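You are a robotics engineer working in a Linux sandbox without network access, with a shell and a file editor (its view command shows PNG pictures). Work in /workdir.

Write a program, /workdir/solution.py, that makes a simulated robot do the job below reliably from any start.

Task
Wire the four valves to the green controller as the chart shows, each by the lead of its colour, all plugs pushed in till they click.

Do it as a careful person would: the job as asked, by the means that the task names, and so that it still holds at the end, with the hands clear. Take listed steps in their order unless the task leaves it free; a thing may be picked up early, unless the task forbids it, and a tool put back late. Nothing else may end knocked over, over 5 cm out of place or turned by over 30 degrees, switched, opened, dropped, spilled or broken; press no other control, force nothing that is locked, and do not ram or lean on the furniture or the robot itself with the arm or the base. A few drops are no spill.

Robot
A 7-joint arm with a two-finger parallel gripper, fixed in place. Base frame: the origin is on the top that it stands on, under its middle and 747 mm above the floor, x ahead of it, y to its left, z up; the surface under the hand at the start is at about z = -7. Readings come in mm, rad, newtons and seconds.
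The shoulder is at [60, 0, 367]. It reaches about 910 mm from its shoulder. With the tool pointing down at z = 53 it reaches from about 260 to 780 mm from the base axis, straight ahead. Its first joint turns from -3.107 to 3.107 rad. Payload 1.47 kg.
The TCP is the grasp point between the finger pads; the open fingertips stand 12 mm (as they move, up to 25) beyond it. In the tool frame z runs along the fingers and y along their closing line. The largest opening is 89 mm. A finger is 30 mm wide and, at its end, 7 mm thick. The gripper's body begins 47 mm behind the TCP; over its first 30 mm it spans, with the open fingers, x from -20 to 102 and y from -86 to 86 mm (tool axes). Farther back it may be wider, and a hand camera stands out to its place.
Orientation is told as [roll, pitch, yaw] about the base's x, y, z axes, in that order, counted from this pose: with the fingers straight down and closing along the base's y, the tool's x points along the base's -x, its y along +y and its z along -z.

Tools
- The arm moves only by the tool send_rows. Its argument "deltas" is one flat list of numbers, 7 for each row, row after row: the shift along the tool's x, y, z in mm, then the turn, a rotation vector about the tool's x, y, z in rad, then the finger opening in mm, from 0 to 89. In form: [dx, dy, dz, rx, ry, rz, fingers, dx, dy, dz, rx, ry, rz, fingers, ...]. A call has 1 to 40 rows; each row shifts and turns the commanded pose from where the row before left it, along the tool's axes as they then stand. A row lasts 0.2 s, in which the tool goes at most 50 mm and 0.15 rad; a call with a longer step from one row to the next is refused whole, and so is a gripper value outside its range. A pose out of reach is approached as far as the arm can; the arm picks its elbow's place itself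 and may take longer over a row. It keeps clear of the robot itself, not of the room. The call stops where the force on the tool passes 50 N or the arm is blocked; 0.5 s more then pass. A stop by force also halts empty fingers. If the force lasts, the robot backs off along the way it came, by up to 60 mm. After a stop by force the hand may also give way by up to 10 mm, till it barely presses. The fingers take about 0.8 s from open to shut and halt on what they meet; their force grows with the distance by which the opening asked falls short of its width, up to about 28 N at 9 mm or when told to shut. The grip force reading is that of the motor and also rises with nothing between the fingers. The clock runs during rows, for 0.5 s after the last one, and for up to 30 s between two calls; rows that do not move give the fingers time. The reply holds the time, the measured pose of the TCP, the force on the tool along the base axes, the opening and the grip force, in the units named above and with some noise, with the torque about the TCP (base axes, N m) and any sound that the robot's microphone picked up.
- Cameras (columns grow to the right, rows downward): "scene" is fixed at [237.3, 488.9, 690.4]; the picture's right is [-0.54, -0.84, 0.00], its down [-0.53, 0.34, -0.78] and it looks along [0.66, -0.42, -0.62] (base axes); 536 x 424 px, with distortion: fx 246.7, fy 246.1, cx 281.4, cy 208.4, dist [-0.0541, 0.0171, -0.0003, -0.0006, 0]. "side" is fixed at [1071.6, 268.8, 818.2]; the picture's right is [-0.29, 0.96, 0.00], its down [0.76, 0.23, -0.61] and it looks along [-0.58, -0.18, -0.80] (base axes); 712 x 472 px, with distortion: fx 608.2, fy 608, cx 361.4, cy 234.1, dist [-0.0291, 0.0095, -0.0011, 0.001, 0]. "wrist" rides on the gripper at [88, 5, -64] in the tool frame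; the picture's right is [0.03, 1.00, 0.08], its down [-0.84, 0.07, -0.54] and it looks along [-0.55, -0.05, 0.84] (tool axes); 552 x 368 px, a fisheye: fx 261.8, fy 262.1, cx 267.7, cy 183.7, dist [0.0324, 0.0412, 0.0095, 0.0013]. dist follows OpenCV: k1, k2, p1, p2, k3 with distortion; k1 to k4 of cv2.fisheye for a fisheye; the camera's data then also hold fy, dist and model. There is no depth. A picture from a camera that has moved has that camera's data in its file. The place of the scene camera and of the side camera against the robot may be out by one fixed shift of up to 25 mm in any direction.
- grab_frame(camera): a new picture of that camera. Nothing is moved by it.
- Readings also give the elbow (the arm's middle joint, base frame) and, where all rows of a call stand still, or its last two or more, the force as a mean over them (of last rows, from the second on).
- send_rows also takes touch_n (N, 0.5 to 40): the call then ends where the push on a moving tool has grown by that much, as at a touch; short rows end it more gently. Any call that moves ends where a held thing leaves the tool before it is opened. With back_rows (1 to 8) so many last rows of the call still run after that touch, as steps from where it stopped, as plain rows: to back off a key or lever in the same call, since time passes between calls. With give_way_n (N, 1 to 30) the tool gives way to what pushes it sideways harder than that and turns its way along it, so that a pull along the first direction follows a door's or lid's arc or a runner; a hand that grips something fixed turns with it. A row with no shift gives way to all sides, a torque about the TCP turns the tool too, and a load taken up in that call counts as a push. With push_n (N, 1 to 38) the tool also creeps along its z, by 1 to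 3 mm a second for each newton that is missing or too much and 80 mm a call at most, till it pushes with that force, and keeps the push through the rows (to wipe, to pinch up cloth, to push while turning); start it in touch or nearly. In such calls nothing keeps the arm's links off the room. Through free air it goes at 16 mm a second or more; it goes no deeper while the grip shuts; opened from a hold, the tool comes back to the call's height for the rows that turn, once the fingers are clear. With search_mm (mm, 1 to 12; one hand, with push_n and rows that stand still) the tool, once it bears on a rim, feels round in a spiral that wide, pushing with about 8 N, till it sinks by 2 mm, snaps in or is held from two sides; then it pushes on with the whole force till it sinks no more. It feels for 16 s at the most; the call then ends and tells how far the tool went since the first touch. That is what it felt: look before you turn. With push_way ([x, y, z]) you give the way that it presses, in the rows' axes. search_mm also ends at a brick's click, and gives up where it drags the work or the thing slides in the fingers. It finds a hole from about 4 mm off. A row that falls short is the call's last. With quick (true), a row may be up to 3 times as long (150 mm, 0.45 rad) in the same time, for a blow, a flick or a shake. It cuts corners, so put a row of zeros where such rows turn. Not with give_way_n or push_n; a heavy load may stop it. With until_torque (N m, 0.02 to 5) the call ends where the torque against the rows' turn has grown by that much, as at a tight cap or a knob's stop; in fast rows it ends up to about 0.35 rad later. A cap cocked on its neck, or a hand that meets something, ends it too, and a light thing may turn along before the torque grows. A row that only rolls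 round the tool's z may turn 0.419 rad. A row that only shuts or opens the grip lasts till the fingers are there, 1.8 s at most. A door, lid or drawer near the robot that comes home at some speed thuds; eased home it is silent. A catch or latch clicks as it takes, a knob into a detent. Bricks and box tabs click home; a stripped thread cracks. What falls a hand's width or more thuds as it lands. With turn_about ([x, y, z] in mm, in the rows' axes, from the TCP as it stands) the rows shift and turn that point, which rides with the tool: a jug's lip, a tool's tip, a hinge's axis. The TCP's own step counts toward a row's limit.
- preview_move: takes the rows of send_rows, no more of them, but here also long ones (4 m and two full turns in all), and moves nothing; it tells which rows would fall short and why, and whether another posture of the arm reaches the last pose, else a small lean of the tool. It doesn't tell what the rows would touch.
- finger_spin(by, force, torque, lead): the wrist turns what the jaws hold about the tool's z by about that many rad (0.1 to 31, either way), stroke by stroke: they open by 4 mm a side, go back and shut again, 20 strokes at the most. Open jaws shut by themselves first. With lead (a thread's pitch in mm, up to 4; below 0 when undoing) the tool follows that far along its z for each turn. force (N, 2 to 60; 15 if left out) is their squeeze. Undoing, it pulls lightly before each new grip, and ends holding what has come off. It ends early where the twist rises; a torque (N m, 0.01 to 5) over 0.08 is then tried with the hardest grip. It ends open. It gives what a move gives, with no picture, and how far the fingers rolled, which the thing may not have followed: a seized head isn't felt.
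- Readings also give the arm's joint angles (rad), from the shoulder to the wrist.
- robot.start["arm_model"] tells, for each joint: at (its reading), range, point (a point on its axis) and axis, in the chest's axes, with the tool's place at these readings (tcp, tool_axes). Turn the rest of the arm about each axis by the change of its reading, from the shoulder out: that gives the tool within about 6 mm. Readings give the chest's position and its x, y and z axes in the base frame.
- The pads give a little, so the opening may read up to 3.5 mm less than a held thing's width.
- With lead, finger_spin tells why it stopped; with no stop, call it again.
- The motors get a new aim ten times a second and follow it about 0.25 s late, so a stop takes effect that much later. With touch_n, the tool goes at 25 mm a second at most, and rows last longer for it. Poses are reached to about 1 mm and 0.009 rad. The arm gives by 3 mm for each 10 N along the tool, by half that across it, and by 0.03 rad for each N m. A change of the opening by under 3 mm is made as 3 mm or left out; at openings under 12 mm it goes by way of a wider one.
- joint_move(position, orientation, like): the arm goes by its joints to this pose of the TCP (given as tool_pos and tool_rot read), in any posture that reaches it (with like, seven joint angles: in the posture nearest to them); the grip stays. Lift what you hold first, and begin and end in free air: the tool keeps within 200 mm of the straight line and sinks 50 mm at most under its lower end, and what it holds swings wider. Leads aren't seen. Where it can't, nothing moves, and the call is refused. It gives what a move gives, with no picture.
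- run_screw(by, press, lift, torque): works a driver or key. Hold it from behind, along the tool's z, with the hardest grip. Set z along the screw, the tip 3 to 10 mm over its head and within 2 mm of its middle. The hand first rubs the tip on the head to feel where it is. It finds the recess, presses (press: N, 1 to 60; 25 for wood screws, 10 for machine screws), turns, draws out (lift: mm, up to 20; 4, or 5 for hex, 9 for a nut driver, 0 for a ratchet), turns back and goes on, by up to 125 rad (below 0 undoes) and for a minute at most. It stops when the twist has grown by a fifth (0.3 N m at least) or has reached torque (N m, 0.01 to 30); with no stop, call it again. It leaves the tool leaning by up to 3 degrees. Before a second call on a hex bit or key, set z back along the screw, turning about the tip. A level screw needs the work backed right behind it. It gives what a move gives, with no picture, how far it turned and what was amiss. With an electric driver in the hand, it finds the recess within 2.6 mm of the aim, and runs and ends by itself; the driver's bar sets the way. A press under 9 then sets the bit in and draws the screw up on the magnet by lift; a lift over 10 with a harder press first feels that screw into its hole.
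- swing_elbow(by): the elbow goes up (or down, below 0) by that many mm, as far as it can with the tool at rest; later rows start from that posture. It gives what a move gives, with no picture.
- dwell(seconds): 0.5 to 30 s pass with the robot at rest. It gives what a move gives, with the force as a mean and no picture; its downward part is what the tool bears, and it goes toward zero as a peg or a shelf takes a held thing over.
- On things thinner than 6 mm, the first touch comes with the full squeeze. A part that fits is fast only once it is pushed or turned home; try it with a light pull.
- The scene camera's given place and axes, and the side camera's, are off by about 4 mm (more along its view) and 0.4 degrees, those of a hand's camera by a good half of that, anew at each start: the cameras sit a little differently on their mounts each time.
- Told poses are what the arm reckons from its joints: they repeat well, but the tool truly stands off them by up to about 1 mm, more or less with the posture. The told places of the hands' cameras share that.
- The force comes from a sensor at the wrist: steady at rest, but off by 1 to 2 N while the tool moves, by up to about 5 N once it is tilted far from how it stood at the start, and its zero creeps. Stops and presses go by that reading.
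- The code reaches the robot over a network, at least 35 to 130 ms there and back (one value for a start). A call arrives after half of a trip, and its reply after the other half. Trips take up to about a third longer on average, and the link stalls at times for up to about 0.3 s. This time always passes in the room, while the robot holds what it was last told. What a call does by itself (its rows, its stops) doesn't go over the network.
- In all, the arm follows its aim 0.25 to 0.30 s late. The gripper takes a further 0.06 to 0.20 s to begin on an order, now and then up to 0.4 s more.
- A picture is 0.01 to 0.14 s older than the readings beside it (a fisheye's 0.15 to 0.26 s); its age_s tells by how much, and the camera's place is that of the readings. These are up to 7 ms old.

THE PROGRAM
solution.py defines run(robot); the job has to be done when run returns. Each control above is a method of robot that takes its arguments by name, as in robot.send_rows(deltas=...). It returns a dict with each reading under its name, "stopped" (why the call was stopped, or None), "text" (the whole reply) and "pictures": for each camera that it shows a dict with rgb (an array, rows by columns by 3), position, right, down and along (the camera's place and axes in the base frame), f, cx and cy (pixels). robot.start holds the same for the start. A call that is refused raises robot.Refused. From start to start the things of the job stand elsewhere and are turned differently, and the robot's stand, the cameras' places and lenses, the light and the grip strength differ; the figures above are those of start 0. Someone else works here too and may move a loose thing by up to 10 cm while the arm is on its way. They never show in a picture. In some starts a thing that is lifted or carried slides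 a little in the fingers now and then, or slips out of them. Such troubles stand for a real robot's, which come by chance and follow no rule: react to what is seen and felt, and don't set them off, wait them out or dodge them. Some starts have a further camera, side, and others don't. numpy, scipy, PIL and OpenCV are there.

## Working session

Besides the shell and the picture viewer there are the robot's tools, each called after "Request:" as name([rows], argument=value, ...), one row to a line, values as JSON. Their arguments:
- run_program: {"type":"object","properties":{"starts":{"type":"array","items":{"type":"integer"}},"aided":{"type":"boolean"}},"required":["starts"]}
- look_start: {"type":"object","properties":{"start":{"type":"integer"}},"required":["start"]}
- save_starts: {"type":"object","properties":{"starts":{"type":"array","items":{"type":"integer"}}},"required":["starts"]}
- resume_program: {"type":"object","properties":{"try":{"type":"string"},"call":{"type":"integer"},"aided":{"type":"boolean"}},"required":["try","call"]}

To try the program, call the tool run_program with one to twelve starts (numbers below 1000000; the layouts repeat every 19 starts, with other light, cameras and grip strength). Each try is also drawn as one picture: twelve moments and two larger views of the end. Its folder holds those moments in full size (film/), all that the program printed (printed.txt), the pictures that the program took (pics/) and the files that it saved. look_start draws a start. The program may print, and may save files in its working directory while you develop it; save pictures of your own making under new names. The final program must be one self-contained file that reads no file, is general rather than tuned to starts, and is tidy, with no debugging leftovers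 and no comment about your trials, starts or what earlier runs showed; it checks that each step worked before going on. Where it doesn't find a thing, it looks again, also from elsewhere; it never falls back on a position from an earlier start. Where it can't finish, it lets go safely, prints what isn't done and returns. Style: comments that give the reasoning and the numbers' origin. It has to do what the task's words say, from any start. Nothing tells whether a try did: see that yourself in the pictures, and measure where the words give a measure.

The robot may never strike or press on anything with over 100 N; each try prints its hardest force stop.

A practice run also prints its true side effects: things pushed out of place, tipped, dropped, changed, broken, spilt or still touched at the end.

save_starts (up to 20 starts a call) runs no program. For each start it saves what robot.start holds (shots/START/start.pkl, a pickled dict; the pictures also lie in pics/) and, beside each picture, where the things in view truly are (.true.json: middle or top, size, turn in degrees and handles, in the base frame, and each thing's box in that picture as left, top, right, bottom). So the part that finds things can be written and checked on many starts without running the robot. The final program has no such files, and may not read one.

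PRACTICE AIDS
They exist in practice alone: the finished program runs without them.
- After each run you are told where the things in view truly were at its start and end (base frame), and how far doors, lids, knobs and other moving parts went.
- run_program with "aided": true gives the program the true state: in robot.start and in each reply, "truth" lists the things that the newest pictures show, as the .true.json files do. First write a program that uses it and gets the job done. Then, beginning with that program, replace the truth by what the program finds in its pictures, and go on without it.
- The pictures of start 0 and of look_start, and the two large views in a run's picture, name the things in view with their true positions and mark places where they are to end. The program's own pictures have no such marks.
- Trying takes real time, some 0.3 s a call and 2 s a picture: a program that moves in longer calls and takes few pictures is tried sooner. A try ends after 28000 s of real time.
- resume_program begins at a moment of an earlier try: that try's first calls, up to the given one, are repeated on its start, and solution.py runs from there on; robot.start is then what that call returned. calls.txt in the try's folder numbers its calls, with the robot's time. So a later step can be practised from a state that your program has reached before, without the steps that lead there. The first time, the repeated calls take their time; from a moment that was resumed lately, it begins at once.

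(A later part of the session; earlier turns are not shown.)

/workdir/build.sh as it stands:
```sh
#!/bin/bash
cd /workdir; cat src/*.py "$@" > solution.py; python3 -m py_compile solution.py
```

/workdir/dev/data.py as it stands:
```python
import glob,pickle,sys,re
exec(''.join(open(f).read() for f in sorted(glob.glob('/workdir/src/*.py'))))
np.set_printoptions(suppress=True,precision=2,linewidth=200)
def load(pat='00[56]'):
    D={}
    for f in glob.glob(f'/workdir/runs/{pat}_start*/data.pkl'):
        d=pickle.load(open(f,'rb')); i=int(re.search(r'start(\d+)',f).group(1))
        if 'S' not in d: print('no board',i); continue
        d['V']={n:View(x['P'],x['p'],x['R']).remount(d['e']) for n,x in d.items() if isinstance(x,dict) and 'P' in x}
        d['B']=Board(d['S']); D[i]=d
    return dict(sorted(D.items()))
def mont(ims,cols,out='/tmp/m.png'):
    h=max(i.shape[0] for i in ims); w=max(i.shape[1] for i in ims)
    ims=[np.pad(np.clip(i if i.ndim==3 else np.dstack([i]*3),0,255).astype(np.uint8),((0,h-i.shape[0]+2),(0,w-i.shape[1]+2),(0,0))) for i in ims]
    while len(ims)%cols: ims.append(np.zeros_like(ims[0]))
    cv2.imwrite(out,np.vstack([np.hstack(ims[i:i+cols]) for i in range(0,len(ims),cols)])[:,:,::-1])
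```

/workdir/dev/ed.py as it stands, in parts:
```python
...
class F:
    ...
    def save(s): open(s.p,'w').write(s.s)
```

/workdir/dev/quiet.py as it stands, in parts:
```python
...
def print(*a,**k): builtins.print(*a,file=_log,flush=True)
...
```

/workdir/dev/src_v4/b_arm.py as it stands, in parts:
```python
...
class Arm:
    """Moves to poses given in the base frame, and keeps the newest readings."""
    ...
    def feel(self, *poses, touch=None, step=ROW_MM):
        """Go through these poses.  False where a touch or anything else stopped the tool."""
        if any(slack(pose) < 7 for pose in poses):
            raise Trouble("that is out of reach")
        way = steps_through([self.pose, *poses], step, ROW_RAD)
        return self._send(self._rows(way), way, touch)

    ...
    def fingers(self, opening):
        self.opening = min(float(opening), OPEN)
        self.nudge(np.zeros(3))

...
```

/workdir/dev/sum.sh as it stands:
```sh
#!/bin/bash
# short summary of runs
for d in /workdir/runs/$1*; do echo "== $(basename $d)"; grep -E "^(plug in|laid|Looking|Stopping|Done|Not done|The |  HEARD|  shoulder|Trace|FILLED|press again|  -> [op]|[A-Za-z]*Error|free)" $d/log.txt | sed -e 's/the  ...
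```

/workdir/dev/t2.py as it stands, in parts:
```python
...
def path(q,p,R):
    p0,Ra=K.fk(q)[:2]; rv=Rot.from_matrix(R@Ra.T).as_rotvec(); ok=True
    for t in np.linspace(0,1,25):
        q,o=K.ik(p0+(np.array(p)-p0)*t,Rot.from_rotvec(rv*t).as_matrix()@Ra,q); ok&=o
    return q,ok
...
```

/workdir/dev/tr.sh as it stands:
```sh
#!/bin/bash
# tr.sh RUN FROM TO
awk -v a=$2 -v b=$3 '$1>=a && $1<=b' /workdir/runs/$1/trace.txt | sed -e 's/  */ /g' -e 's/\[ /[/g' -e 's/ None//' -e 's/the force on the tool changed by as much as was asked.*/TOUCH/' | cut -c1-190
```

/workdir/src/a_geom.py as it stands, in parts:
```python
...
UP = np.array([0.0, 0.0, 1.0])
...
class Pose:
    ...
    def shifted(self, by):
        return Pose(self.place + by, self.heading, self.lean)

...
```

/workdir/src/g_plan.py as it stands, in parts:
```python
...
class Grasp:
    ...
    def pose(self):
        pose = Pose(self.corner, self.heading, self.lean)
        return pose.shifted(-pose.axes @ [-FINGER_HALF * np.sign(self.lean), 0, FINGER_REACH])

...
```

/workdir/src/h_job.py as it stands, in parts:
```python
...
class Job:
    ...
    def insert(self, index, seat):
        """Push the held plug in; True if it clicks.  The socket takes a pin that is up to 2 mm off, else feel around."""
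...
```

Request:
run_program(starts=[31,32,20,21,24,25,26,28], aided=true)

```text
start 31: the program ran to its end; ended at 962 s after 540 calls; force stops 0; side effects: none; picture: runs/015_start31/film.png
truly, at the start (base frame, mm): red lead middle [437.0, 52.0, -1.0]; red plug middle [709.0, 44.0, 3.0], turned 74.0 degrees; red plug middle [207.0, -44.0, 3.0], turned -18.0 degrees; blue lead middle [579.0, -5.0, -1.0]; blue plug middle [860.0, 33.0, 3.0], turned -79.0 degrees; blue plug middle [298.0, -52.0, 3.0], turned 100.0 degrees; yellow lead middle [561.0, 67.0, -2.0]; yellow plug middle [837.0, 89.0, 3.0], turned 94.0 degrees; yellow plug middle [287.0, 37.0, 3.0], turned -83.0 degrees; green lead middle [518.0, 4.0, -1.0]; green plug middle [787.0, -38.0, 3.0], turned -121.0 degrees; green plug middle [240.0, -36.0, 3.0], turned 98.0 degrees; wiring chart middle [464.0, -203.0, 119.0], turned -164.0 degrees
truly, at the end (base frame, mm): red lead middle [420.0, 113.0, 100.0]; red plug middle [542.0, 205.0, 65.0], turned 176.0 degrees; red plug middle [333.0, 182.0, 90.0], turned 144.0 degrees; blue lead middle [631.0, 115.0, 117.0]; blue plug middle [733.0, 216.0, 90.0], turned -78.0 degrees; blue plug middle [506.0, 202.0, 65.0], turned 95.0 degrees; yellow lead middle [388.0, 111.0, 88.0]; yellow plug middle [471.0, 199.0, 64.0], turned -86.0 degrees; yellow plug middle [245.0, 175.0, 90.0], turned -119.0 degrees; green lead middle [552.0, 108.0, 118.0]; green plug middle [646.0, 209.0, 90.0], turned -67.0 degrees; green plug middle [436.0, 196.0, 64.0], turned 88.0 degrees; wiring chart middle [464.0, -203.0, 119.0], turned -164.0 degrees

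start 32: the program ran to its end; ended at 1837 s after 1000 calls; force stops 0; side effects: none; picture: runs/015_start32/film.png
truly, at the start (base frame, mm): red lead middle [440.0, -64.0, 4.0]; red plug middle [667.0, -57.0, 7.0], turned 150.0 degrees; red plug middle [207.0, -39.0, 7.0], turned -110.0 degrees; blue lead middle [496.0, -82.0, 3.0]; blue plug middle [769.0, -146.0, 7.0], turned -112.0 degrees; blue plug middle [232.0, -98.0, 7.0], turned -145.0 degrees; yellow lead middle [570.0, -3.0, 3.0]; yellow plug middle [841.0, 11.0, 7.0], turned -86.0 degrees; yellow plug middle [301.0, -41.0, 7.0], turned -161.0 degrees; green lead middle [521.0, -19.0, 3.0]; green plug middle [797.0, -67.0, 7.0], turned 74.0 degrees; green plug middle [253.0, -25.0, 7.0], turned -84.0 degrees; wiring chart middle [449.0, -272.0, 136.0], turned 174.0 degrees
truly, at the end (base frame, mm): red lead middle [456.0, 29.0, 113.0]; red plug middle [571.0, 122.0, 68.0], turned -115.0 degrees; red plug middle [363.0, 123.0, 94.0], turned 89.0 degrees; blue lead middle [654.0, 21.0, 117.0]; blue plug middle [762.0, 111.0, 94.0], turned -77.0 degrees; blue plug middle [536.0, 123.0, 68.0], turned 81.0 degrees; yellow lead middle [367.0, 56.0, 141.0]; yellow plug middle [501.0, 124.0, 68.0], turned -98.0 degrees; yellow plug middle [275.0, 125.0, 93.0], turned 101.0 degrees; green lead middle [564.0, 36.0, 95.0]; green plug middle [674.0, 114.0, 93.0], turned 133.0 degrees; green plug middle [466.0, 124.0, 69.0], turned 111.0 degrees; wiring chart middle [449.0, -272.0, 136.0], turned 174.0 degrees

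start 20: the program ran to its end; ended at 1218 s after 659 calls; force stops 0; side effects: none; picture: runs/015_start20/film.png
truly, at the start (base frame, mm): red lead middle [437.0, 20.0, 1.0]; red plug middle [708.0, -1.0, 4.0], turned 170.0 degrees; red plug middle [173.0, 49.0, 4.0], turned -111.0 degrees; blue lead middle [563.0, -28.0, 0.0]; blue plug middle [831.0, -78.0, 4.0], turned 81.0 degrees; blue plug middle [290.0, -21.0, 4.0], turned 98.0 degrees; yellow lead middle [498.0, 58.0, 0.0]; yellow plug middle [765.0, 100.0, 4.0], turned -86.0 degrees; yellow plug middle [226.0, 36.0, 4.0], turned 89.0 degrees; green lead middle [439.0, -45.0, 1.0]; green plug middle [666.0, -49.0, 4.0], turned -167.0 degrees; green plug middle [188.0, -101.0, 4.0], turned -121.0 degrees
truly, at the end (base frame, mm): red lead middle [434.0, 82.0, 99.0]; red plug middle [534.0, 187.0, 64.0], turned -83.0 degrees; red plug middle [334.0, 161.0, 88.0], turned 105.0 degrees; blue lead middle [587.0, 108.0, 109.0]; blue plug middle [719.0, 201.0, 88.0], turned -148.0 degrees; blue plug middle [500.0, 183.0, 65.0], turned 98.0 degrees; yellow lead middle [362.0, 88.0, 117.0]; yellow plug middle [467.0, 180.0, 64.0], turned 119.0 degrees; yellow plug middle [250.0, 152.0, 88.0], turned -39.0 degrees; green lead middle [543.0, 91.0, 120.0]; green plug middle [634.0, 193.0, 88.0], turned -106.0 degrees; green plug middle [433.0, 176.0, 64.0], turned 97.0 degrees; wiring chart middle [567.0, -197.0, 132.0], turned -173.0 degrees

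start 21: the program ran to its end; ended at 1507 s after 860 calls; force stops 0; side effects: none; picture: runs/015_start21/film.png
truly, at the start (base frame, mm): red lead middle [592.0, -98.0, -1.0]; red plug middle [863.0, -112.0, 4.0], turned 84.0 degrees; red plug middle [351.0, 5.0, 4.0], turned 141.0 degrees; blue lead middle [485.0, -151.0, -1.0]; blue plug middle [769.0, -157.0, 4.0], turned 87.0 degrees; blue plug middle [202.0, -140.0, 4.0], turned 87.0 degrees; yellow lead middle [429.0, -38.0, -1.0]; yellow plug middle [696.0, -29.0, 4.0], turned -83.0 degrees; yellow plug middle [157.0, -11.0, 4.0], turned 88.0 degrees; green lead middle [569.0, -105.0, 0.0]; green plug middle [825.0, -145.0, 4.0], turned 130.0 degrees; green plug middle [310.0, -87.0, 4.0], turned -126.0 degrees; wiring chart middle [594.0, -299.0, 122.0], turned 166.0 degrees
truly, at the end (base frame, mm): red lead middle [456.0, 17.0, 106.0]; red plug middle [561.0, 102.0, 65.0], turned -95.0 degrees; red plug middle [354.0, 112.0, 90.0], turned 130.0 degrees; blue lead middle [621.0, 1.0, 115.0]; blue plug middle [749.0, 83.0, 89.0], turned -144.0 degrees; blue plug middle [526.0, 104.0, 64.0], turned 86.0 degrees; yellow lead middle [398.0, 25.0, 110.0]; yellow plug middle [492.0, 107.0, 64.0], turned -95.0 degrees; yellow plug middle [268.0, 119.0, 90.0], turned -171.0 degrees; green lead middle [565.0, 6.0, 107.0]; green plug middle [663.0, 89.0, 89.0], turned -98.0 degrees; green plug middle [457.0, 110.0, 64.0], turned 88.0 degrees; wiring chart middle [594.0, -299.0, 122.0], turned 166.0 degrees

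start 24: the program ran to its end; ended at 1804 s after 1032 calls; force stops 0; side effects: none; picture: runs/015_start24/film.png
truly, at the start (base frame, mm): red lead middle [421.0, -90.0, 6.0]; red plug middle [676.0, -112.0, 7.0], turned -85.0 degrees; red plug middle [196.0, 52.0, 7.0], turned 44.0 degrees; blue lead middle [412.0, -137.0, 3.0]; blue plug middle [678.0, -156.0, 7.0], turned 112.0 degrees; blue plug middle [172.0, -212.0, 7.0], turned 155.0 degrees; yellow lead middle [431.0, -83.0, 2.0]; yellow plug middle [664.0, -40.0, 7.0], turned 138.0 degrees; yellow plug middle [169.0, -44.0, 7.0], turned 91.0 degrees; green lead middle [533.0, -143.0, 2.0]; green plug middle [813.0, -102.0, 7.0], turned 99.0 degrees; green plug middle [253.0, -185.0, 7.0], turned 98.0 degrees; wiring chart middle [430.0, -336.0, 139.0], turned 176.0 degrees
truly, at the end (base frame, mm): red lead middle [461.0, 43.0, 76.0]; red plug middle [555.0, 110.0, 66.0], turned 85.0 degrees; red plug middle [355.0, 114.0, 90.0], turned 12.0 degrees; blue lead middle [587.0, 41.0, 82.0]; blue plug middle [739.0, 99.0, 90.0], turned -81.0 degrees; blue plug middle [522.0, 112.0, 66.0], turned 136.0 degrees; yellow lead middle [415.0, 39.0, 71.0]; yellow plug middle [488.0, 113.0, 66.0], turned -92.0 degrees; yellow plug middle [270.0, 117.0, 90.0], turned 134.0 degrees; green lead middle [531.0, 39.0, 83.0]; green plug middle [654.0, 102.0, 90.0], turned 89.0 degrees; green plug middle [454.0, 114.0, 66.0], turned -10.0 degrees; wiring chart middle [430.0, -336.0, 139.0], turned 176.0 degrees

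start 25: the program ran to its end; ended at 994 s after 558 calls; force stops 0; side effects: none; picture: runs/015_start25/film.png
truly, at the start (base frame, mm): red lead middle [581.0, -119.0, 1.0]; red plug middle [838.0, -127.0, 4.0], turned -157.0 degrees; red plug middle [346.0, 5.0, 3.0], turned 63.0 degrees; blue lead middle [379.0, -226.0, -1.0]; blue plug middle [645.0, -182.0, 3.0], turned 115.0 degrees; blue plug middle [107.0, -177.0, 3.0], turned 88.0 degrees; yellow lead middle [403.0, -45.0, -1.0]; yellow plug middle [648.0, -34.0, 4.0], turned -82.0 degrees; yellow plug middle [159.0, 62.0, 3.0], turned 57.0 degrees; green lead middle [543.0, -122.0, -1.0]; green plug middle [810.0, -179.0, 4.0], turned -110.0 degrees; green plug middle [274.0, -56.0, 3.0], turned 60.0 degrees
truly, at the end (base frame, mm): red lead middle [483.0, 13.0, 90.0]; red plug middle [570.0, 87.0, 62.0], turned -97.0 degrees; red plug middle [371.0, 105.0, 87.0], turned -168.0 degrees; blue lead middle [613.0, -12.0, 113.0]; blue plug middle [751.0, 61.0, 87.0], turned -161.0 degrees; blue plug middle [536.0, 91.0, 62.0], turned 84.0 degrees; yellow lead middle [428.0, 33.0, 92.0]; yellow plug middle [503.0, 95.0, 62.0], turned -80.0 degrees; yellow plug middle [287.0, 115.0, 87.0], turned 177.0 degrees; green lead middle [557.0, -9.0, 93.0]; green plug middle [668.0, 71.0, 87.0], turned -77.0 degrees; green plug middle [470.0, 99.0, 62.0], turned 84.0 degrees; wiring chart middle [454.0, -354.0, 128.0], turned 180.0 degrees

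start 26: the program ran to its end; ended at 867 s after 493 calls; force stops 0; side effects: none; picture: runs/015_start26/film.png
truly, at the start (base frame, mm): red lead middle [576.0, 48.0, 0.0]; red plug middle [848.0, 84.0, 4.0], turned 97.0 degrees; red plug middle [303.0, 11.0, 4.0], turned -89.0 degrees; blue lead middle [534.0, -94.0, 0.0]; blue plug middle [794.0, -8.0, 4.0], turned 128.0 degrees; blue plug middle [264.0, -113.0, 4.0], turned 80.0 degrees; yellow lead middle [443.0, 48.0, 2.0]; yellow plug middle [705.0, 100.0, 5.0], turned -93.0 degrees; yellow plug middle [202.0, -34.0, 4.0], turned -109.0 degrees; green lead middle [490.0, -31.0, 0.0]; green plug middle [737.0, 59.0, 4.0], turned 132.0 degrees; green plug middle [222.0, -55.0, 5.0], turned -80.0 degrees
truly, at the end (base frame, mm): red lead middle [433.0, 87.0, 101.0]; red plug middle [515.0, 189.0, 63.0], turned -85.0 degrees; red plug middle [317.0, 162.0, 88.0], turned 152.0 degrees; blue lead middle [602.0, 101.0, 116.0]; blue plug middle [697.0, 204.0, 87.0], turned -100.0 degrees; blue plug middle [481.0, 185.0, 63.0], turned 96.0 degrees; yellow lead middle [384.0, 91.0, 95.0]; yellow plug middle [448.0, 181.0, 63.0], turned -84.0 degrees; yellow plug middle [233.0, 153.0, 88.0], turned 96.0 degrees; green lead middle [529.0, 91.0, 103.0]; green plug middle [613.0, 195.0, 87.0], turned -114.0 degrees; green plug middle [414.0, 178.0, 63.0], turned 100.0 degrees; wiring chart middle [406.0, -272.0, 125.0], turned -177.0 degrees

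start 28: the program ran to its end; ended at 1822 s after 948 calls; force stops 0; side effects: none; picture: runs/015_start28/film.png
truly, at the start (base frame, mm): red lead middle [444.0, 37.0, -6.0]; red plug middle [696.0, 98.0, -2.0], turned -98.0 degrees; red plug middle [187.0, -8.0, -2.0], turned -94.0 degrees; blue lead middle [450.0, -56.0, -6.0]; blue plug middle [720.0, 18.0, -2.0], turned -65.0 degrees; blue plug middle [190.0, -151.0, -2.0], turned -84.0 degrees; yellow lead middle [563.0, 108.0, -6.0]; yellow plug middle [835.0, 146.0, -2.0], turned -77.0 degrees; yellow plug middle [292.0, 63.0, -2.0], turned -77.0 degrees; green lead middle [527.0, 18.0, -6.0]; green plug middle [800.0, 88.0, -2.0], turned -74.0 degrees; green plug middle [252.0, -47.0, -2.0], turned -75.0 degrees; wiring chart middle [523.0, -180.0, 124.0], turned -177.0 degrees
truly, at the end (base frame, mm): red lead middle [472.0, 124.0, 83.0]; red plug middle [535.0, 204.0, 57.0], turned 142.0 degrees; red plug middle [339.0, 176.0, 81.0], turned -10.0 degrees; blue lead middle [645.0, 125.0, 108.0]; blue plug middle [715.0, 221.0, 81.0], turned -64.0 degrees; blue plug middle [502.0, 200.0, 57.0], turned 116.0 degrees; yellow lead middle [380.0, 110.0, 62.0]; yellow plug middle [469.0, 196.0, 57.0], turned 50.0 degrees; yellow plug middle [256.0, 166.0, 81.0], turned 48.0 degrees; green lead middle [549.0, 111.0, 63.0]; green plug middle [633.0, 211.0, 81.0], turned -93.0 degrees; green plug middle [436.0, 192.0, 57.0], turned 97.0 degrees; wiring chart middle [523.0, -180.0, 124.0], turned -177.0 degrees
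```

```bash
cd /workdir; cp -r src dev/src_v5; dev/sum.sh 015
```

```text
== 015_start20
lay|+y3|lay|+y0|+r5|lay|+r1|+b4|lay|+b7|lay|+g2|lay|+g6|F|Done|
== 015_start21
+r5|+r1|rim*2|+y3|+y0|!LEFT|+y0|!LEFT|lay|+y0|+g6|lay|+g2|lay|+b4|lay|+b7|F|Done|
== 015_start24
+r5|lay|+r1|+y3|+y0|lay*3|thud|lay|thud|lay*4|+g6|!TOUCH;|lay|thud|!0.0 not one cord.|lay*2|+b4|lay|+g2|rim*6|+b7|F|Done|
== 015_start25
+r5|part way|free: caught True call 88|shoulder|+r1|lay|+y3|+y0|+g6|+g2|+b4|lay|+b7|F|Done|
== 015_start26
lay|+y3|+y0|+r5|+r1|+g2|+g6|+b4|!the hand did not get through (None).|+b7|F|Done|
== 015_start28
lay*3|+y3|lay|+y0|+r1|lay*4|+g2|lay*2|!TOUCH;|lay|gNOWAY|lay|+g6|lay*2|+r5|+b4|+b7|F|Done|
== 015_start31
+y3|+y0|lay|+r5|+r1|+b4|rim|+b7|+g2|+g6|!LEFT|+g6|F|Done|
== 015_start32
lay|+y3|lay|+y0|!the hand did not get through (None).|thud|lay*2|+g2|lay*6|+g6|lay*3|+y0|+r1|lay|+r5|lay|+b4|+b7|rim*2|F|Done|
```

```bash
cd /workdir && grep -v "   push" runs/015_start24/log.txt | grep -v "^    \[v[0-9]* call [0-9]*\]$" | sed -n '/plug in yellow 0/,$p' | cut -c1-230 | head -150
```

```text
plug in yellow 0 [180. -49.   7.] [186. -52.  -0.] [159.  57.] 26 -1
  approach [186. -52.  -0.] [159.  57.] 26 -1
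  closed [188. -52.  -0.] [160.  57.] 26 -1 0.3 13.7
    [v41 call 249] true yellow plug [-4.4  0.5 30.8] tilt 90
  in hand [-0.37  0.   -0.57] 13.7 centre [-4.36  0.   30.62]
    [v42 call 255] true yellow plug [-4.3  0.3 30.5] tilt 1
  in hand [-0.1   0.   -0.15] 13.7 centre [-4.46  0.   30.47]
  -> home
SURVEY call 271 t 477.9 [0, 1, 3, 5]
  loose {'r': [], 'y': [], 'g': [(692, -137, 9, 52), (221, -207, 7, -162)], 'b': [(676, -163, 8, 14), (171, -210, 7, -122)]}
lay? green 6 True
  approach [ 269. -190.   -0.] [202.  50.] 16 1
  closed [ 269. -190.   -0.] [202.  50.] 16 1 0.3 2.9
laid out [ 386. -103.    7.]
SURVEY call 303 t 543.8 [0, 1, 3, 5]
  loose {'r': [], 'y': [], 'g': [(698, -134, 7, 60), (391, -171, 9, -91)], 'b': [(692, -164, 9, 40), (200, -187, 7, -143)]}
lay? green 5 True
lay? green 17 False
  approach [ 393. -123.    9.] [90.  0.] 26 -1
  closed [ 393. -123.    9.] [90.  0.] 26 -1 -2.9 2.9
laid out [ 344. -141.    7.]
SURVEY call 343 t 607.0 [0, 1, 3, 5]
  loose {'r': [], 'y': [], 'g': [(699, -135, 7, 58), (363, -174, 10, -107)], 'b': [(693, -165, 9, 36), (197, -187, 7, -134)]}
lay? green 17 False
  approach [ 379. -130.   17.] [72.  0.] 26 1
  closed [ 379. -130.   17.] [72.  0.] 26 1 -2.8 2.9
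laid out [ 384. -143.    7.]
SURVEY call 382 t 669.0 [0, 1, 3, 5]
  HEARD heard: thud
  loose {'r': [], 'y': [], 'g': [(707, -124, 7, 29), (386, -37, 12, -148)], 'b': [(311, -104, 7, -101), (646, -175, 7, -13)]}
lay? green 18 False
  approach [ 663. -149.   -0.] [26.  0.] 16 1
  closed [ 663. -149.   -0.] [26.  0.] 16 1 -0.0 2.9
laid out [ 705. -135.    7.]
SURVEY call 414 t 728.5 [0, 1, 3, 5]
  loose {'r': [], 'y': [], 'g': [(731, -154, 7, 9), (386, -37, 12, -150)], 'b': [(311, -105, 7, -100), (647, -176, 8, -11)]}
lay? blue 14 False
  approach [322. -55.  -0.] [71.  0.] 16 1
  closed [322. -55.  -0.] [71.  0.] 16 1 0.2 2.9
  HEARD heard: thud
laid out [ 305. -120.    7.]
SURVEY call 447 t 789.0 [0, 1, 3, 5]
  loose {'r': [], 'y': [], 'g': [(733, -154, 7, 9), (384, -39, 12, -142)], 'b': [(647, -176, 8, -12), (245, -118, 7, -132)]}
lay? blue 18 False
  approach [277. -84.  -0.] [41.  0.] 16 1
  closed [277. -84.  -0.] [41.  0.] 16 1 0.1 3.2
laid out [266. -98.   7.]
SURVEY call 484 t 849.3 [0, 1, 3, 5]
  loose {'r': [], 'y': [], 'g': [(383, -38, 12, -139), (733, -154, 7, 9)], 'b': [(647, -176, 8, -12), (256, -128, 8, -129)]}
lay? blue 18 False
  approach [287. -91.  -0.] [47.  0.] 16 1
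  closed [287. -91.  -0.] [47.  0.] 16 1 0.3 3.2
laid out [ 345. -121.    7.]
SURVEY call 521 t 911.5 [0, 1, 3, 5]
  loose {'r': [], 'y': [], 'g': [(385, -38, 11, -133), (733, -154, 7, 9)], 'b': [(647, -176, 8, -11), (351, -166, 8, -104)]}
lay? blue 17 False
  approach [ 363. -117.   -0.] [74.  0.] 16 1
  closed [ 363. -117.   -0.] [74.  0.] 16 1 0.1 2.9
laid out [ 386. -103.    7.]
SURVEY call 556 t 971.1 [0, 1, 3, 5]
  loose {'r': [], 'y': [], 'g': [(733, -155, 7, 9), (387, -37, 12, -132)], 'b': [(647, -176, 8, -11), (362, -178, 9, -94)]}
plug in green 6 [ 733. -155.    7.] [ 724. -156.   -0.] [ 9. 50.] 26 -1
  approach [ 724. -156.   -0.] [ 9. 50.] 26 -1
  closed [ 724. -157.   -0.] [10. 50.] 26 -1 0.4 14.0
    [v88 call 585] true green plug [-1.7  0.5 32.3] tilt 90
  in hand [0.37 0.   0.44] 14.0 centre [-1.5   0.   32.07]
    [v89 call 591] true green plug [-1.9  0.9 32.1] tilt 2
  in hand [-0.28  0.   -0.33] 14.0 centre [-1.77  0.   31.75]
  -> home
SURVEY call 612 t 1070.1 [0, 1, 3, 5, 6]
  loose {'r': [], 'y': [], 'g': [(386, -38, 10, -128)], 'b': [(647, -176, 7, -13), (360, -178, 9, -91)]}
lay? green 6 True
lay? green 8 False
  approach [419. -15.  27.] [40.  0.] 26 1
  closed [419. -15.  27.] [40.  0.] 26 1 -2.9 3.2
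Looking again: the hand did not get through (stopped in row 6: the force on the tool changed by as much as was asked; the commanded pose now lies on the row's line, as far along as the tool got).
SURVEY call 644 t 1133.3 [0, 1, 3, 5, 6]
  loose {'r': [], 'y': [], 'g': [(379, -52, 13, -144)], 'b': [(647, -175, 7, -14), (349, -182, 7, -73)]}
lay? green 5 True
  approach [414.   8.  54.] [76.  0.] 26 1
  closed [414.   8.  54.] [76.  0.] 26 1 -3.0 3.2
laid out [387. -83.   7.]
SURVEY call 678 t 1194.2 [0, 1, 3, 5, 6]
  HEARD heard: thud
  loose {'r': [], 'y': [], 'g': [(395, -81, 13, -78)], 'b': [(359, -188, 7, -130), (617, -107, 14, -55)]}
lay? green 8 False
  approach [415. -27.  80.] [28.  0.] 26 1
  closed [415. -27.  80.] [28.  0.] 26 1 -3.1 0.0
Looking again: the fingers closed to 0.0 mm, which is not one cord.
SURVEY call 707 t 1242.4 [0, 1, 3, 5, 6]
  loose {'r': [], 'y': [], 'g': [(395, -81, 13, -77)], 'b': [(618, -107, 7, -71), (356, -188, 7, -130)]}
lay? green 17 False
  approach [389. -45.  35.] [-77.   0.] 26 1
  closed [389. -45.  35.] [-77.   0.] 26 1 -1.4 3.2
laid out [706. -95.   7.]
SURVEY call 739 t 1315.1 [0, 1, 3, 5, 6]
  loose {'r': [], 'y': [], 'g': [(657, -84, 9, -1)], 'b': [(634, -128, 7, -51), (357, -190, 7, -134)]}
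lay? blue 18 False
  approach [ 381. -163.   -0.] [50.  0.] 16 1
  closed [ 381. -163.   -0.] [50.  0.] 16 1 -0.1 3.2
laid out [ 305. -120.    7.]
SURVEY call 777 t 1375.0 [0, 1, 3, 5, 6]
  loose {'r': [], 'y': [], 'g': [(649, -83, 9, 0)], 'b': [(635, -128, 7, -50), (300, -127, 7, 178)]}
plug in blue 4 [ 300. -127.    7.] [ 307. -127.   -0.] [178.  57.] 26 -1
  approach [ 307. -127.   -0.] [178.  57.] 26 -1
  closed [ 307. -128.   -0.] [178.  57.] 26 -1 0.1 14.0
    [v120 call 806] true blue plug [-3.8  0.4 31.3] tilt 90
  in hand [-0.23  0.   -0.36] 14.0 centre [-3.63  0.   31.32]
    [v121 call 812] true blue plug [-4.3 -0.1 31.5] tilt 1
  in hand [-0.1   0.   -0.15] 14.0 centre [-3.73  0.   31.18]
  -> home
SURVEY call 831 t 1472.5 [0, 1, 3, 4, 5, 6]
  loose {'r': [], 'y': [], 'g': [(635, -83, 9, -4)], 'b': [(642, -127, 7, -58)]}
lay? green 5 True
  approach [593. -73.  14.] [-26.  25.] 26 1
  closed [593. -73.  14.] [-26.  25.] 26 1 -3.9 2.9
laid out [707. -75.   7.]
SURVEY call 863 t 1536.1 [0, 1, 3, 4, 5, 6]
  loose {'r': [], 'y': [], 'g': [(662, -74, 8, 3)], 'b': [(645, -129, 7, -59)]}
plug in green 2 [662. -74.   8.] [655. -74.   1.] [ 3. 52.] 26 1
  approach [655. -74.   1.] [ 3. 52.] 26 1
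  closed [656. -75.   1.] [ 3. 52.] 26 1 -2.2 14.4
    [v132 call 892] true green plug [-1.5  0.8 32.1] tilt 90
  in hand [1.13 0.   1.74] 14.4 centre [-1.29  0.   31.  ]
    [v133 call 898] true green plug [-1.2  1.8 32.1] tilt 7
  in hand [0.18 0.   0.27] 14.4 centre [-1.11  0.   31.27]
  -> on the rim
  -> on the rim
  -> on the rim
  -> on the rim
  -> on the rim
  -> on the rim
  -> home
SURVEY call 966 t 1696.9 [0, 1, 2, 3, 4, 5, 6]
  loose {'r': [], 'y': [], 'g': [], 'b': [(650, -135, 7, -47)]}
plug in blue 7 [ 650. -135.    7.] [ 642. -126.   -0.] [-47.  43.] 26 1
  approach [ 642. -126.   -0.] [-47.  43.] 26 1
  closed [ 642. -126.   -0.] [-48.  43.] 26 1 -0.6 14.0
    [v139 call 995] true blue plug [ 2.3 -0.5 31.7] tilt 90
  in hand [0.6  0.   0.56] 14.0 centre [ 2.13  0.   31.87]
    [v140 call 1001] true blue plug [ 1.  -0.  32.5] tilt 1
  in hand [-0.31  0.   -0.29] 14.0 centre [ 1.82  0.   31.58]
  -> home
FILLED [1. 1. 1. 1. 1. 1. 1. 1.]
Done: all eight plugs have clicked and are seen in their sockets.
```

```bash
cd /workdir && grep -n thud runs/015_start24/trace.txt runs/015_start32/trace.txt | sed -e 's/  */ /g' | cut -c1-220; cat dev/off.py | head -60
```

```text
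runs/015_start24/trace.txt:329:385 676.1 [388.2 -32.5 248.6] [88. 25.] F [-0.4 0.23 0.66] w 88.6 q [-0.37 -0.27 0.02 2.58 0.5 1.03 -2.18] None heard: thud
runs/015_start24/trace.txt:381:447 789.0 [ 355.3 -123.8 200.9] [-12. 0.] F [-0.02 -0.18 0.01] w 15.8 q [ 0.14 -0.34 -0.56 2.73 -0.28 0.71 0.01] None heard: thud
runs/015_start24/trace.txt:585:684 1202.8 [ 322.2 -180.8 249.7] [88. 25.] F [ 0.1 -0.56 -0.11] w 88.9 q [-0.53 -0.17 -0.27 2.45 0.29 1.18 -2.48] None heard: thud
runs/015_start32/trace.txt:146:177 330.0 [463.9 -55.4 164.9] [162. 15.] F [-0.11 0.36 -0.03] w 19.9 q [-3.06 -0.25 2.9 2.21 0.11 0.95 -3.06] None heard: thud
from data import *
def raw(run,k): return pickle.load(open(f'/workdir/runs/{run}/v{k:03d}.pkl','rb'))
def view(run,k):
    d=raw(run,k); v=View(d['P'],d['p'],d['R']).remount(d['e']); v.d=d; return v
def job(run):
    j=pickle.load(open(f'/workdir/runs/{run}/job.pkl','rb')); ch=Chart(0,0,0,1,0); ch.__dict__.update(j['chart']); return Board(j['S']),ch
def scene(run,k,n=4):
    return Scene([view(run,k+i) for i in range(n)],*job(run))
def last(run): return len(glob.glob(f'/workdir/runs/{run}/v*.pkl'))
if __name__=='__main__':
    ims=[]
    for a in sys.argv[3:]:
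        r,ks=a.split(':')
        for k in ks.split(','):
            k=int(k); k=k if k>0 else last(r)+k
            im=cv2.resize(raw(r,k)['P']['rgb'],None,fx=float(sys.argv[2]),fy=float(sys.argv[2]),interpolation=cv2.INTER_AREA); cv2.putText(im,f'{r[4:]}:{k}',(3,14),0,.5,(255,255,0)); ims.append(im)
    mont(ims,int(sys.argv[1]))
def surveys(run):
    """(first view, number of survey views, clicked, text of round)"""
    L=open(f'/workdir/runs/{run}/log.txt').read(); out=[]
    for blk in L.split('SURVEY')[1:]:
        ks=[int(k) for k in re.findall(r'\[v(\d+)',blk.split('loose')[0])]
        ks=[k for n,k in enumerate(ks) if len(ks)%4==0 or not 4<=n<4+len(ks)%4]
        out.append((ks,set(eval(blk.splitlines()[0].split(' ',5)[5])),blk[blk.find('loose'):]))
    return out
WIR={'green':[2,6],'yellow':[0,3],'blue':[4,7],'red':[1,5]}
def fake(run,n):
    ks,cl,txt=surveys(run)[n]; B,ch=job(run); J=Job.__new__(Job); J.board=B; J.chart=ch; J.wiring=WIR; J.clicked=cl; J.tried=defaultdict(list)
    return J,Scene([view(run,k) for k in ks],B,ch,B.origin[2]),txt
```

```bash
cd /workdir && grep -n "\[v[0-9]* call \(3[6-9][0-9]\|4[34][0-9]\|45[0-9]\|6[6-9][0-9]\)\]" runs/015_start24/log.txt | tr -d '\n'; echo; dev/tr.sh 015_start24 366 386; echo; dev/tr.sh 015_start24 436 448
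```

```text
148:    [v57 call 370]153:    [v58 call 387]154:    [v59 call 390]155:    [v60 call 393]156:    [v61 call 396]171:    [v67 call 435]176:    [v68 call 452]177:    [v69 call 455]178:    [v70 call 458]257:    [v99 call 666]261:    [v100 call 683]263:    [v101 call 686]264:    [v102 call 689]265:    [v103 call 692]269:    [v104 call 699]
366 preview every row is in reach
367 631.5 [377.7 -129.7 190.5] [72. -0.] F [-0.22 -0.31 0. ] w 0.0 q [-0.13 -0.18 -0.27 2.67 -0.09 0.65 -1.57] 
368 634.0 [417. -143.6 96.7] [72. -0.] F [0.15 -0.1 -0.1 ] w 0.0 q [-0.13 0.24 -0.22 2.56 0.15 0.34 -1.74] 
369 635.0 [417. -143.5 96.8] [72. -0.] F [-0.08 -0.05 0.08] w 0.0 q [-0.13 0.24 -0.22 2.56 0.15 0.34 -1.74] 
371 637.8 [378.7 -130.3 87.3] [72. 0.] F [0.07 -0.04 0.02] w 0.0 q [-0.14 0.19 -0.21 2.69 0.16 0.27 -1.76] 
372 639.6 [378.7 -130.3 87.2] [72. 0.] F [0.13 -0.15 0. ] w 25.9 q [-0.14 0.19 -0.21 2.69 0.16 0.27 -1.76] 
373 645.6 [379.5 -130.4 39. ] [72. 0.] F [0.14 -0.08 0.05] w 25.9 q [-0.26 0.39 -0.07 2.65 0.28 0.11 -1.85] 
374 646.8 [379.6 -130.4 39.9] [72. 0.] F [0.07 -0.01 0.18] w 25.9 q [-0.25 0.38 -0.08 2.65 0.27 0.11 -1.84] 
375 648.4 [379.6 -130.5 39.8] [72. 0.] F [0.03 0. 0.15] w 2.9 q [-0.25 0.38 -0.08 2.65 0.27 0.11 -1.84] 
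376 650.6 [377.9 -129.5 68.1] [72. 0.] F [0.14 -0.19 -0.17] w 2.9 q [-0.19 0.27 -0.15 2.68 0.21 0.2 -1.8 ] 
377 653.8 [405.7 -144.5 83.6] [-3. 0.] F [-0.02 -0.1 -0.26] w 2.9 q [0.15 0.3 -0.46 2.58 0.44 0.32 -0.67] 
378 656.7 [431.8 -146.3 45.2] [-4. 0.] F [-0.1 -0.12 0.12] w 2.9 q [0.04 0.48 -0.32 2.45 0.57 0.28 -0.74] 
379 658.5 [430.5 -145.6 24.9] [-3. 0.] F [0.11 -0.08 1.12] w 2.9 q [-0.02 0.54 -0.25 2.43 0.62 0.22 -0.78] 
380 659.9 [430.5 -145.5 24.9] [-3. 0.] F [-0.1 -0.07 0.54] w 15.5 q [-0.02 0.54 -0.25 2.43 0.62 0.22 -0.78] 
381 663.1 [431.2 -146.3 79.2] [-3. -0.] F [-0.03 -0.11 -0.21] w 15.8 q [0.16 0.38 -0.47 2.48 0.47 0.37 -0.66] 
382 669.0 [430.6 -147.1 200.6] [-3. 0.] F [0.15 -0.17 -0.32] w 15.5 q [0.29 -0.04 -0.68 2.48 -0.03 0.7 -0.3 ] 
383 672.6 [578.7 -39.8 250.1] [88. 0.] F [0.31 0.02 -0.14] w 88.6 q [0.36 0.28 -0.47 1.96 0.15 0.94 -1.72] 
384 674.1 [578.9 -39.5 250.5] [88. -0.] F [0. 0.1 -0.3] w 88.6 q [-0.22 0.25 0.15 1.96 -0.04 0.94 -1.58] 
385 676.1 [388.2 -32.5 248.6] [88. 25.] F [-0.4 0.23 0.66] w 88.6 q [-0.37 -0.27 0.02 2.58 0.5 1.03 -2.18] heard: thud
386 677.1 [388.4 -32.5 248.6] [88. 25.] F [0.24 0.14 0.59] w 88.6 q [-0.37 -0.27 0.02 2.57 0.5 1.03 -2.18] 

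436 759.0 [321.6 -55. 46.8] [71. 0.] F [0.1 -0.14 0.19] w 0.0 q [-0.19 0.25 0.04 2.92 0.24 -0.03 -1.62] 
437 760.6 [321.6 -55. 46.8] [71. 0.] F [-0.04 -0.31 0.08] w 15.8 q [-0.19 0.25 0.04 2.92 0.24 -0.03 -1.62] 
438 763.8 [321.2 -54.6 24.9] [71. -0.] F [-0.2 0.1 0.7] w 15.8 q [-0.21 0.37 0.07 2.88 0.23 -0.11 -1.61] stopped in row 13: TOUCH
439 765.0 [321.3 -54.7 25.9] [71. -0.] F [0.03 0.03 0.13] w 15.8 q [-0.21 0.37 0.06 2.88 0.23 -0.11 -1.61] 
440 766.6 [321.3 -54.7 25.9] [71. -0.] F [0.03 -0.02 0.15] w 2.9 q [-0.21 0.37 0.06 2.88 0.23 -0.11 -1.61] 
441 769.6 [321.5 -55.2 75.3] [71. 0.] F [-0.01 -0.23 -0.05] w 2.9 q [-0.02 0.09 -0.14 2.95 0.16 0.1 -1.56] 
442 773.4 [330.6 -122.1 84. ] [-12. -0.] F [-0.12 0.02 -0.16] w 2.9 q [0.09 0.12 -0.44 2.85 0.26 0.2 -0.41] 
443 776.2 [356. -123.6 45.3] [-12. 0.] F [0.06 -0.31 -0.02] w 2.9 q [-0.11 0.34 -0.15 2.72 0.54 0.09 -0.59] 
444 778.1 [356. -124.2 24.6] [-12. -0.] F [-0.06 -0.19 0.17] w 2.9 q [-0.22 0.43 -0.05 2.69 0.58 0.04 -0.64] 
445 779.9 [356. -124.1 24.7] [-12. -0.] F [0.08 -0.02 0.33] w 15.8 q [-0.22 0.43 -0.05 2.69 0.58 0.04 -0.64] 
446 783.1 [355.6 -123.8 79.3] [-12. 0.] F [0.22 -0.18 -0.36] w 15.8 q [0.12 0.19 -0.43 2.77 0.37 0.21 -0.46] 
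447 789.0 [355.3 -123.8 200.9] [-12. 0.] F [-0.02 -0.18 0.01] w 15.8 q [0.14 -0.34 -0.56 2.73 -0.28 0.71 0.01] heard: thud
448 792.8 [578.2 -39.6 249.6] [88. 0.] F [0.35 -0.15 -0.02] w 88.9 q [0.36 0.28 -0.47 1.96 0.16 0.95 -1.72] 
```

```bash
cd /workdir/dev && python3 off.py 3 0.9 015_start24:56,57,58,66,67,68,99,100,101
```

```text
(no output)
```

View /tmp/m.png

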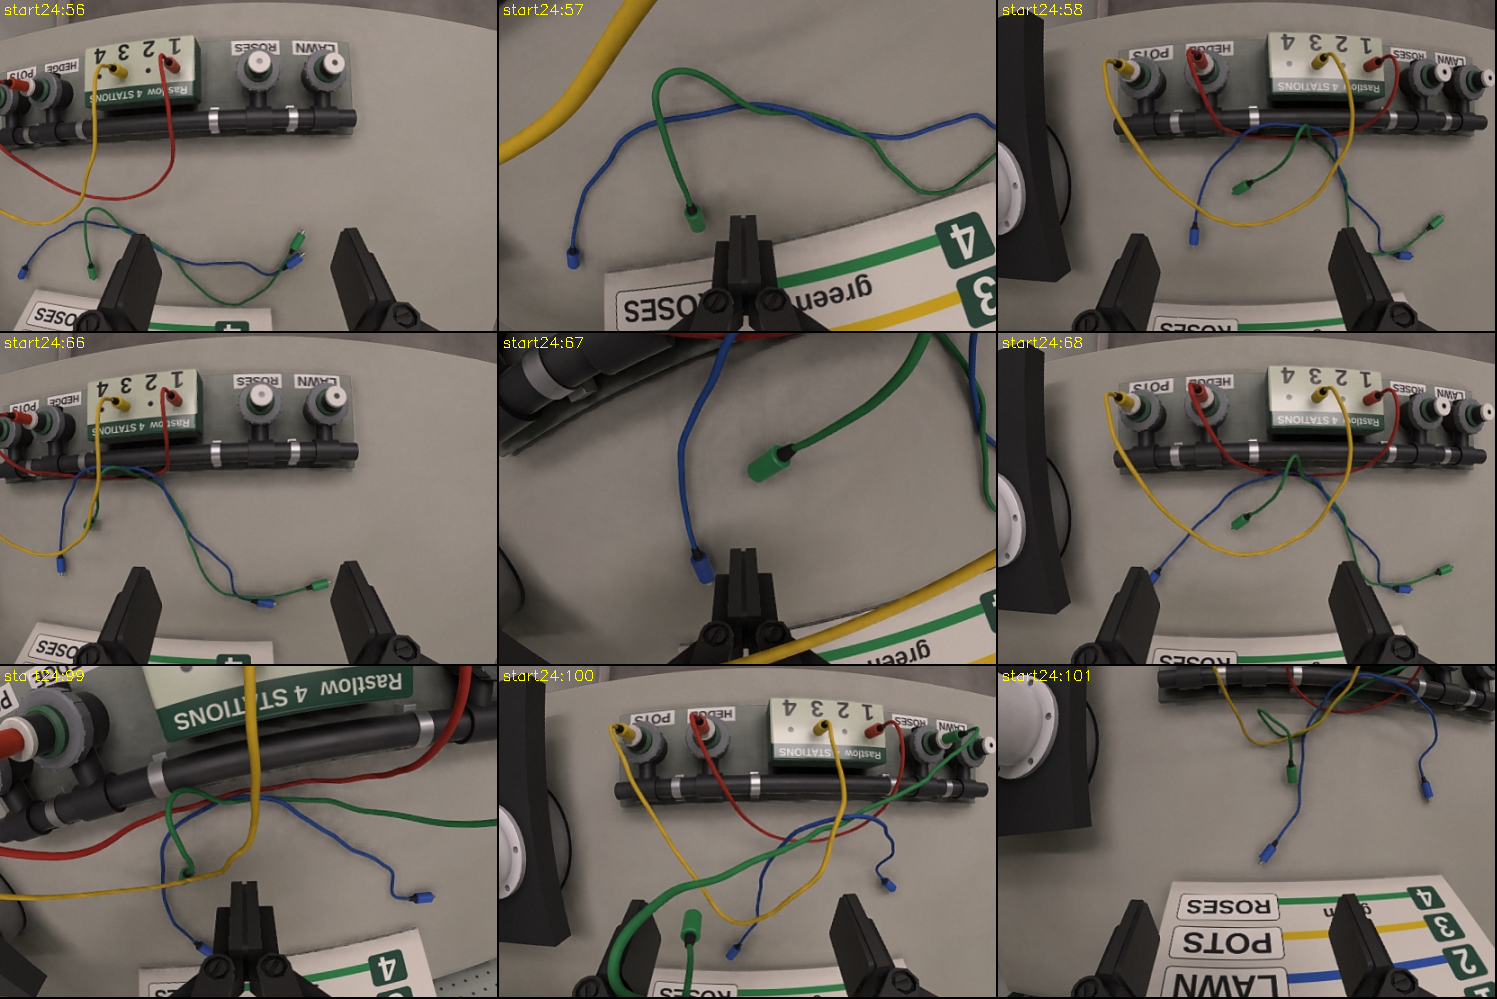

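```bash
cd /workdir && cat > dev/t_probe.py <<'EOF'

def run(robot):
    from PIL import Image
    arm=Arm(robot); arm.opening=0; k=[0]
    def shot():
        robot.dwell(seconds=.5)
        for c in ('wrist','scene','side'):
            try: Image.fromarray(np.asarray(robot.grab_frame(camera=c)['pictures'][c]['rgb'],np.uint8)).save(f'p{k[0]}_{c}.png')
            except Exception as e: pass
        print(k[0],arm.place,arm.force,arm.width); k[0]+=1
    shot(); arm.fingers(16); shot()
    for dz in (20,35,60):
        arm.feel(arm.pose.shifted(dz*UP),touch=5); shot()
EOF
./build.sh dev/t_probe.py; sed -n 377,383p runs/015_start24/calls.txt | cut -c1-150
```

```text
377 653.8 s send_rows
378 656.7 s send_rows
379 658.5 s send_rows
380 659.9 s send_rows
381 663.1 s send_rows
382 669.0 s send_rows
383 672.6 s send_rows
```

Request:
resume_program(try="015_start24", call=379)

```text
start 24: the program ran to its end; ended at 675 s after 24 calls; force stops 0; side effects: wi green lead is still touched; picture: runs/016_start24/film.png
truly, at the start (base frame, mm): red lead middle [421.0, -90.0, 6.0]; red plug middle [676.0, -112.0, 7.0], turned -85.0 degrees; red plug middle [196.0, 52.0, 7.0], turned 44.0 degrees; blue lead middle [412.0, -137.0, 3.0]; blue plug middle [678.0, -156.0, 7.0], turned 112.0 degrees; blue plug middle [172.0, -212.0, 7.0], turned 155.0 degrees; yellow lead middle [431.0, -83.0, 2.0]; yellow plug middle [664.0, -40.0, 7.0], turned 138.0 degrees; yellow plug middle [169.0, -44.0, 7.0], turned 91.0 degrees; green lead middle [533.0, -143.0, 2.0]; green plug middle [813.0, -102.0, 7.0], turned 99.0 degrees; green plug middle [253.0, -185.0, 7.0], turned 98.0 degrees; wiring chart middle [430.0, -336.0, 139.0], turned 176.0 degrees
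truly, at the end (base frame, mm): red lead middle [465.0, 29.0, 113.0]; red plug middle [555.0, 110.0, 66.0], turned 85.0 degrees; red plug middle [354.0, 114.0, 90.0], turned 13.0 degrees; blue lead middle [446.0, -146.0, 27.0]; blue plug middle [698.0, -164.0, 7.0], turned 125.0 degrees; blue plug middle [195.0, -188.0, 7.0], turned -53.0 degrees; yellow lead middle [391.0, 26.0, 135.0]; yellow plug middle [488.0, 113.0, 66.0], turned -93.0 degrees; yellow plug middle [270.0, 117.0, 90.0], turned 133.0 degrees; green lead middle [532.0, -171.0, 60.0]; green plug middle [703.0, -131.0, 7.0], turned 148.0 degrees; green plug middle [402.0, -149.0, 75.0], turned 92.0 degrees; wiring chart middle [430.0, -336.0, 139.0], turned 176.0 degrees
0 [ 430.5 -145.6   24.7] [ 0.11 -0.08  1.12] 2.9
1 [ 430.5 -145.6   24.7] [-0.06 -0.03  0.53] 15.5
2 [ 430.3 -146.    43.9] [-0.15 -0.12 -0.02] 15.5
3 [ 431.1 -145.8   79.6] [ 0.25 -0.07 -0.36] 15.8
4 [ 431.  -146.   139.3] [-0.01 -0.09 -0.12] 15.5
```

```bash
cd /workdir/runs/016_start24 && ls; python3 -c "
import sys; sys.path.insert(0,'/workdir/dev')
import cv2,numpy as np
ims=[cv2.imread(f'p{k}_wrist.png') for k in (0,1,2,4)]
ims=[cv2.resize(i[130:368,130:430],None,fx=2.2,fy=2.2,interpolation=cv2.INTER_CUBIC) for i in ims]
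cv2.imwrite('/tmp/m.png',np.vstack([np.hstack(ims[:2]),np.hstack(ims[2:])]))"
```

```text
calls.txt
film
film.png
p0_scene.png
p0_side.png
p0_wrist.png
p1_scene.png
p1_side.png
p1_wrist.png
p2_scene.png
p2_side.png
p2_wrist.png
p3_scene.png
p3_side.png
p3_wrist.png
p4_scene.png
p4_side.png
p4_wrist.png
pics
printed.txt
solution.py
```

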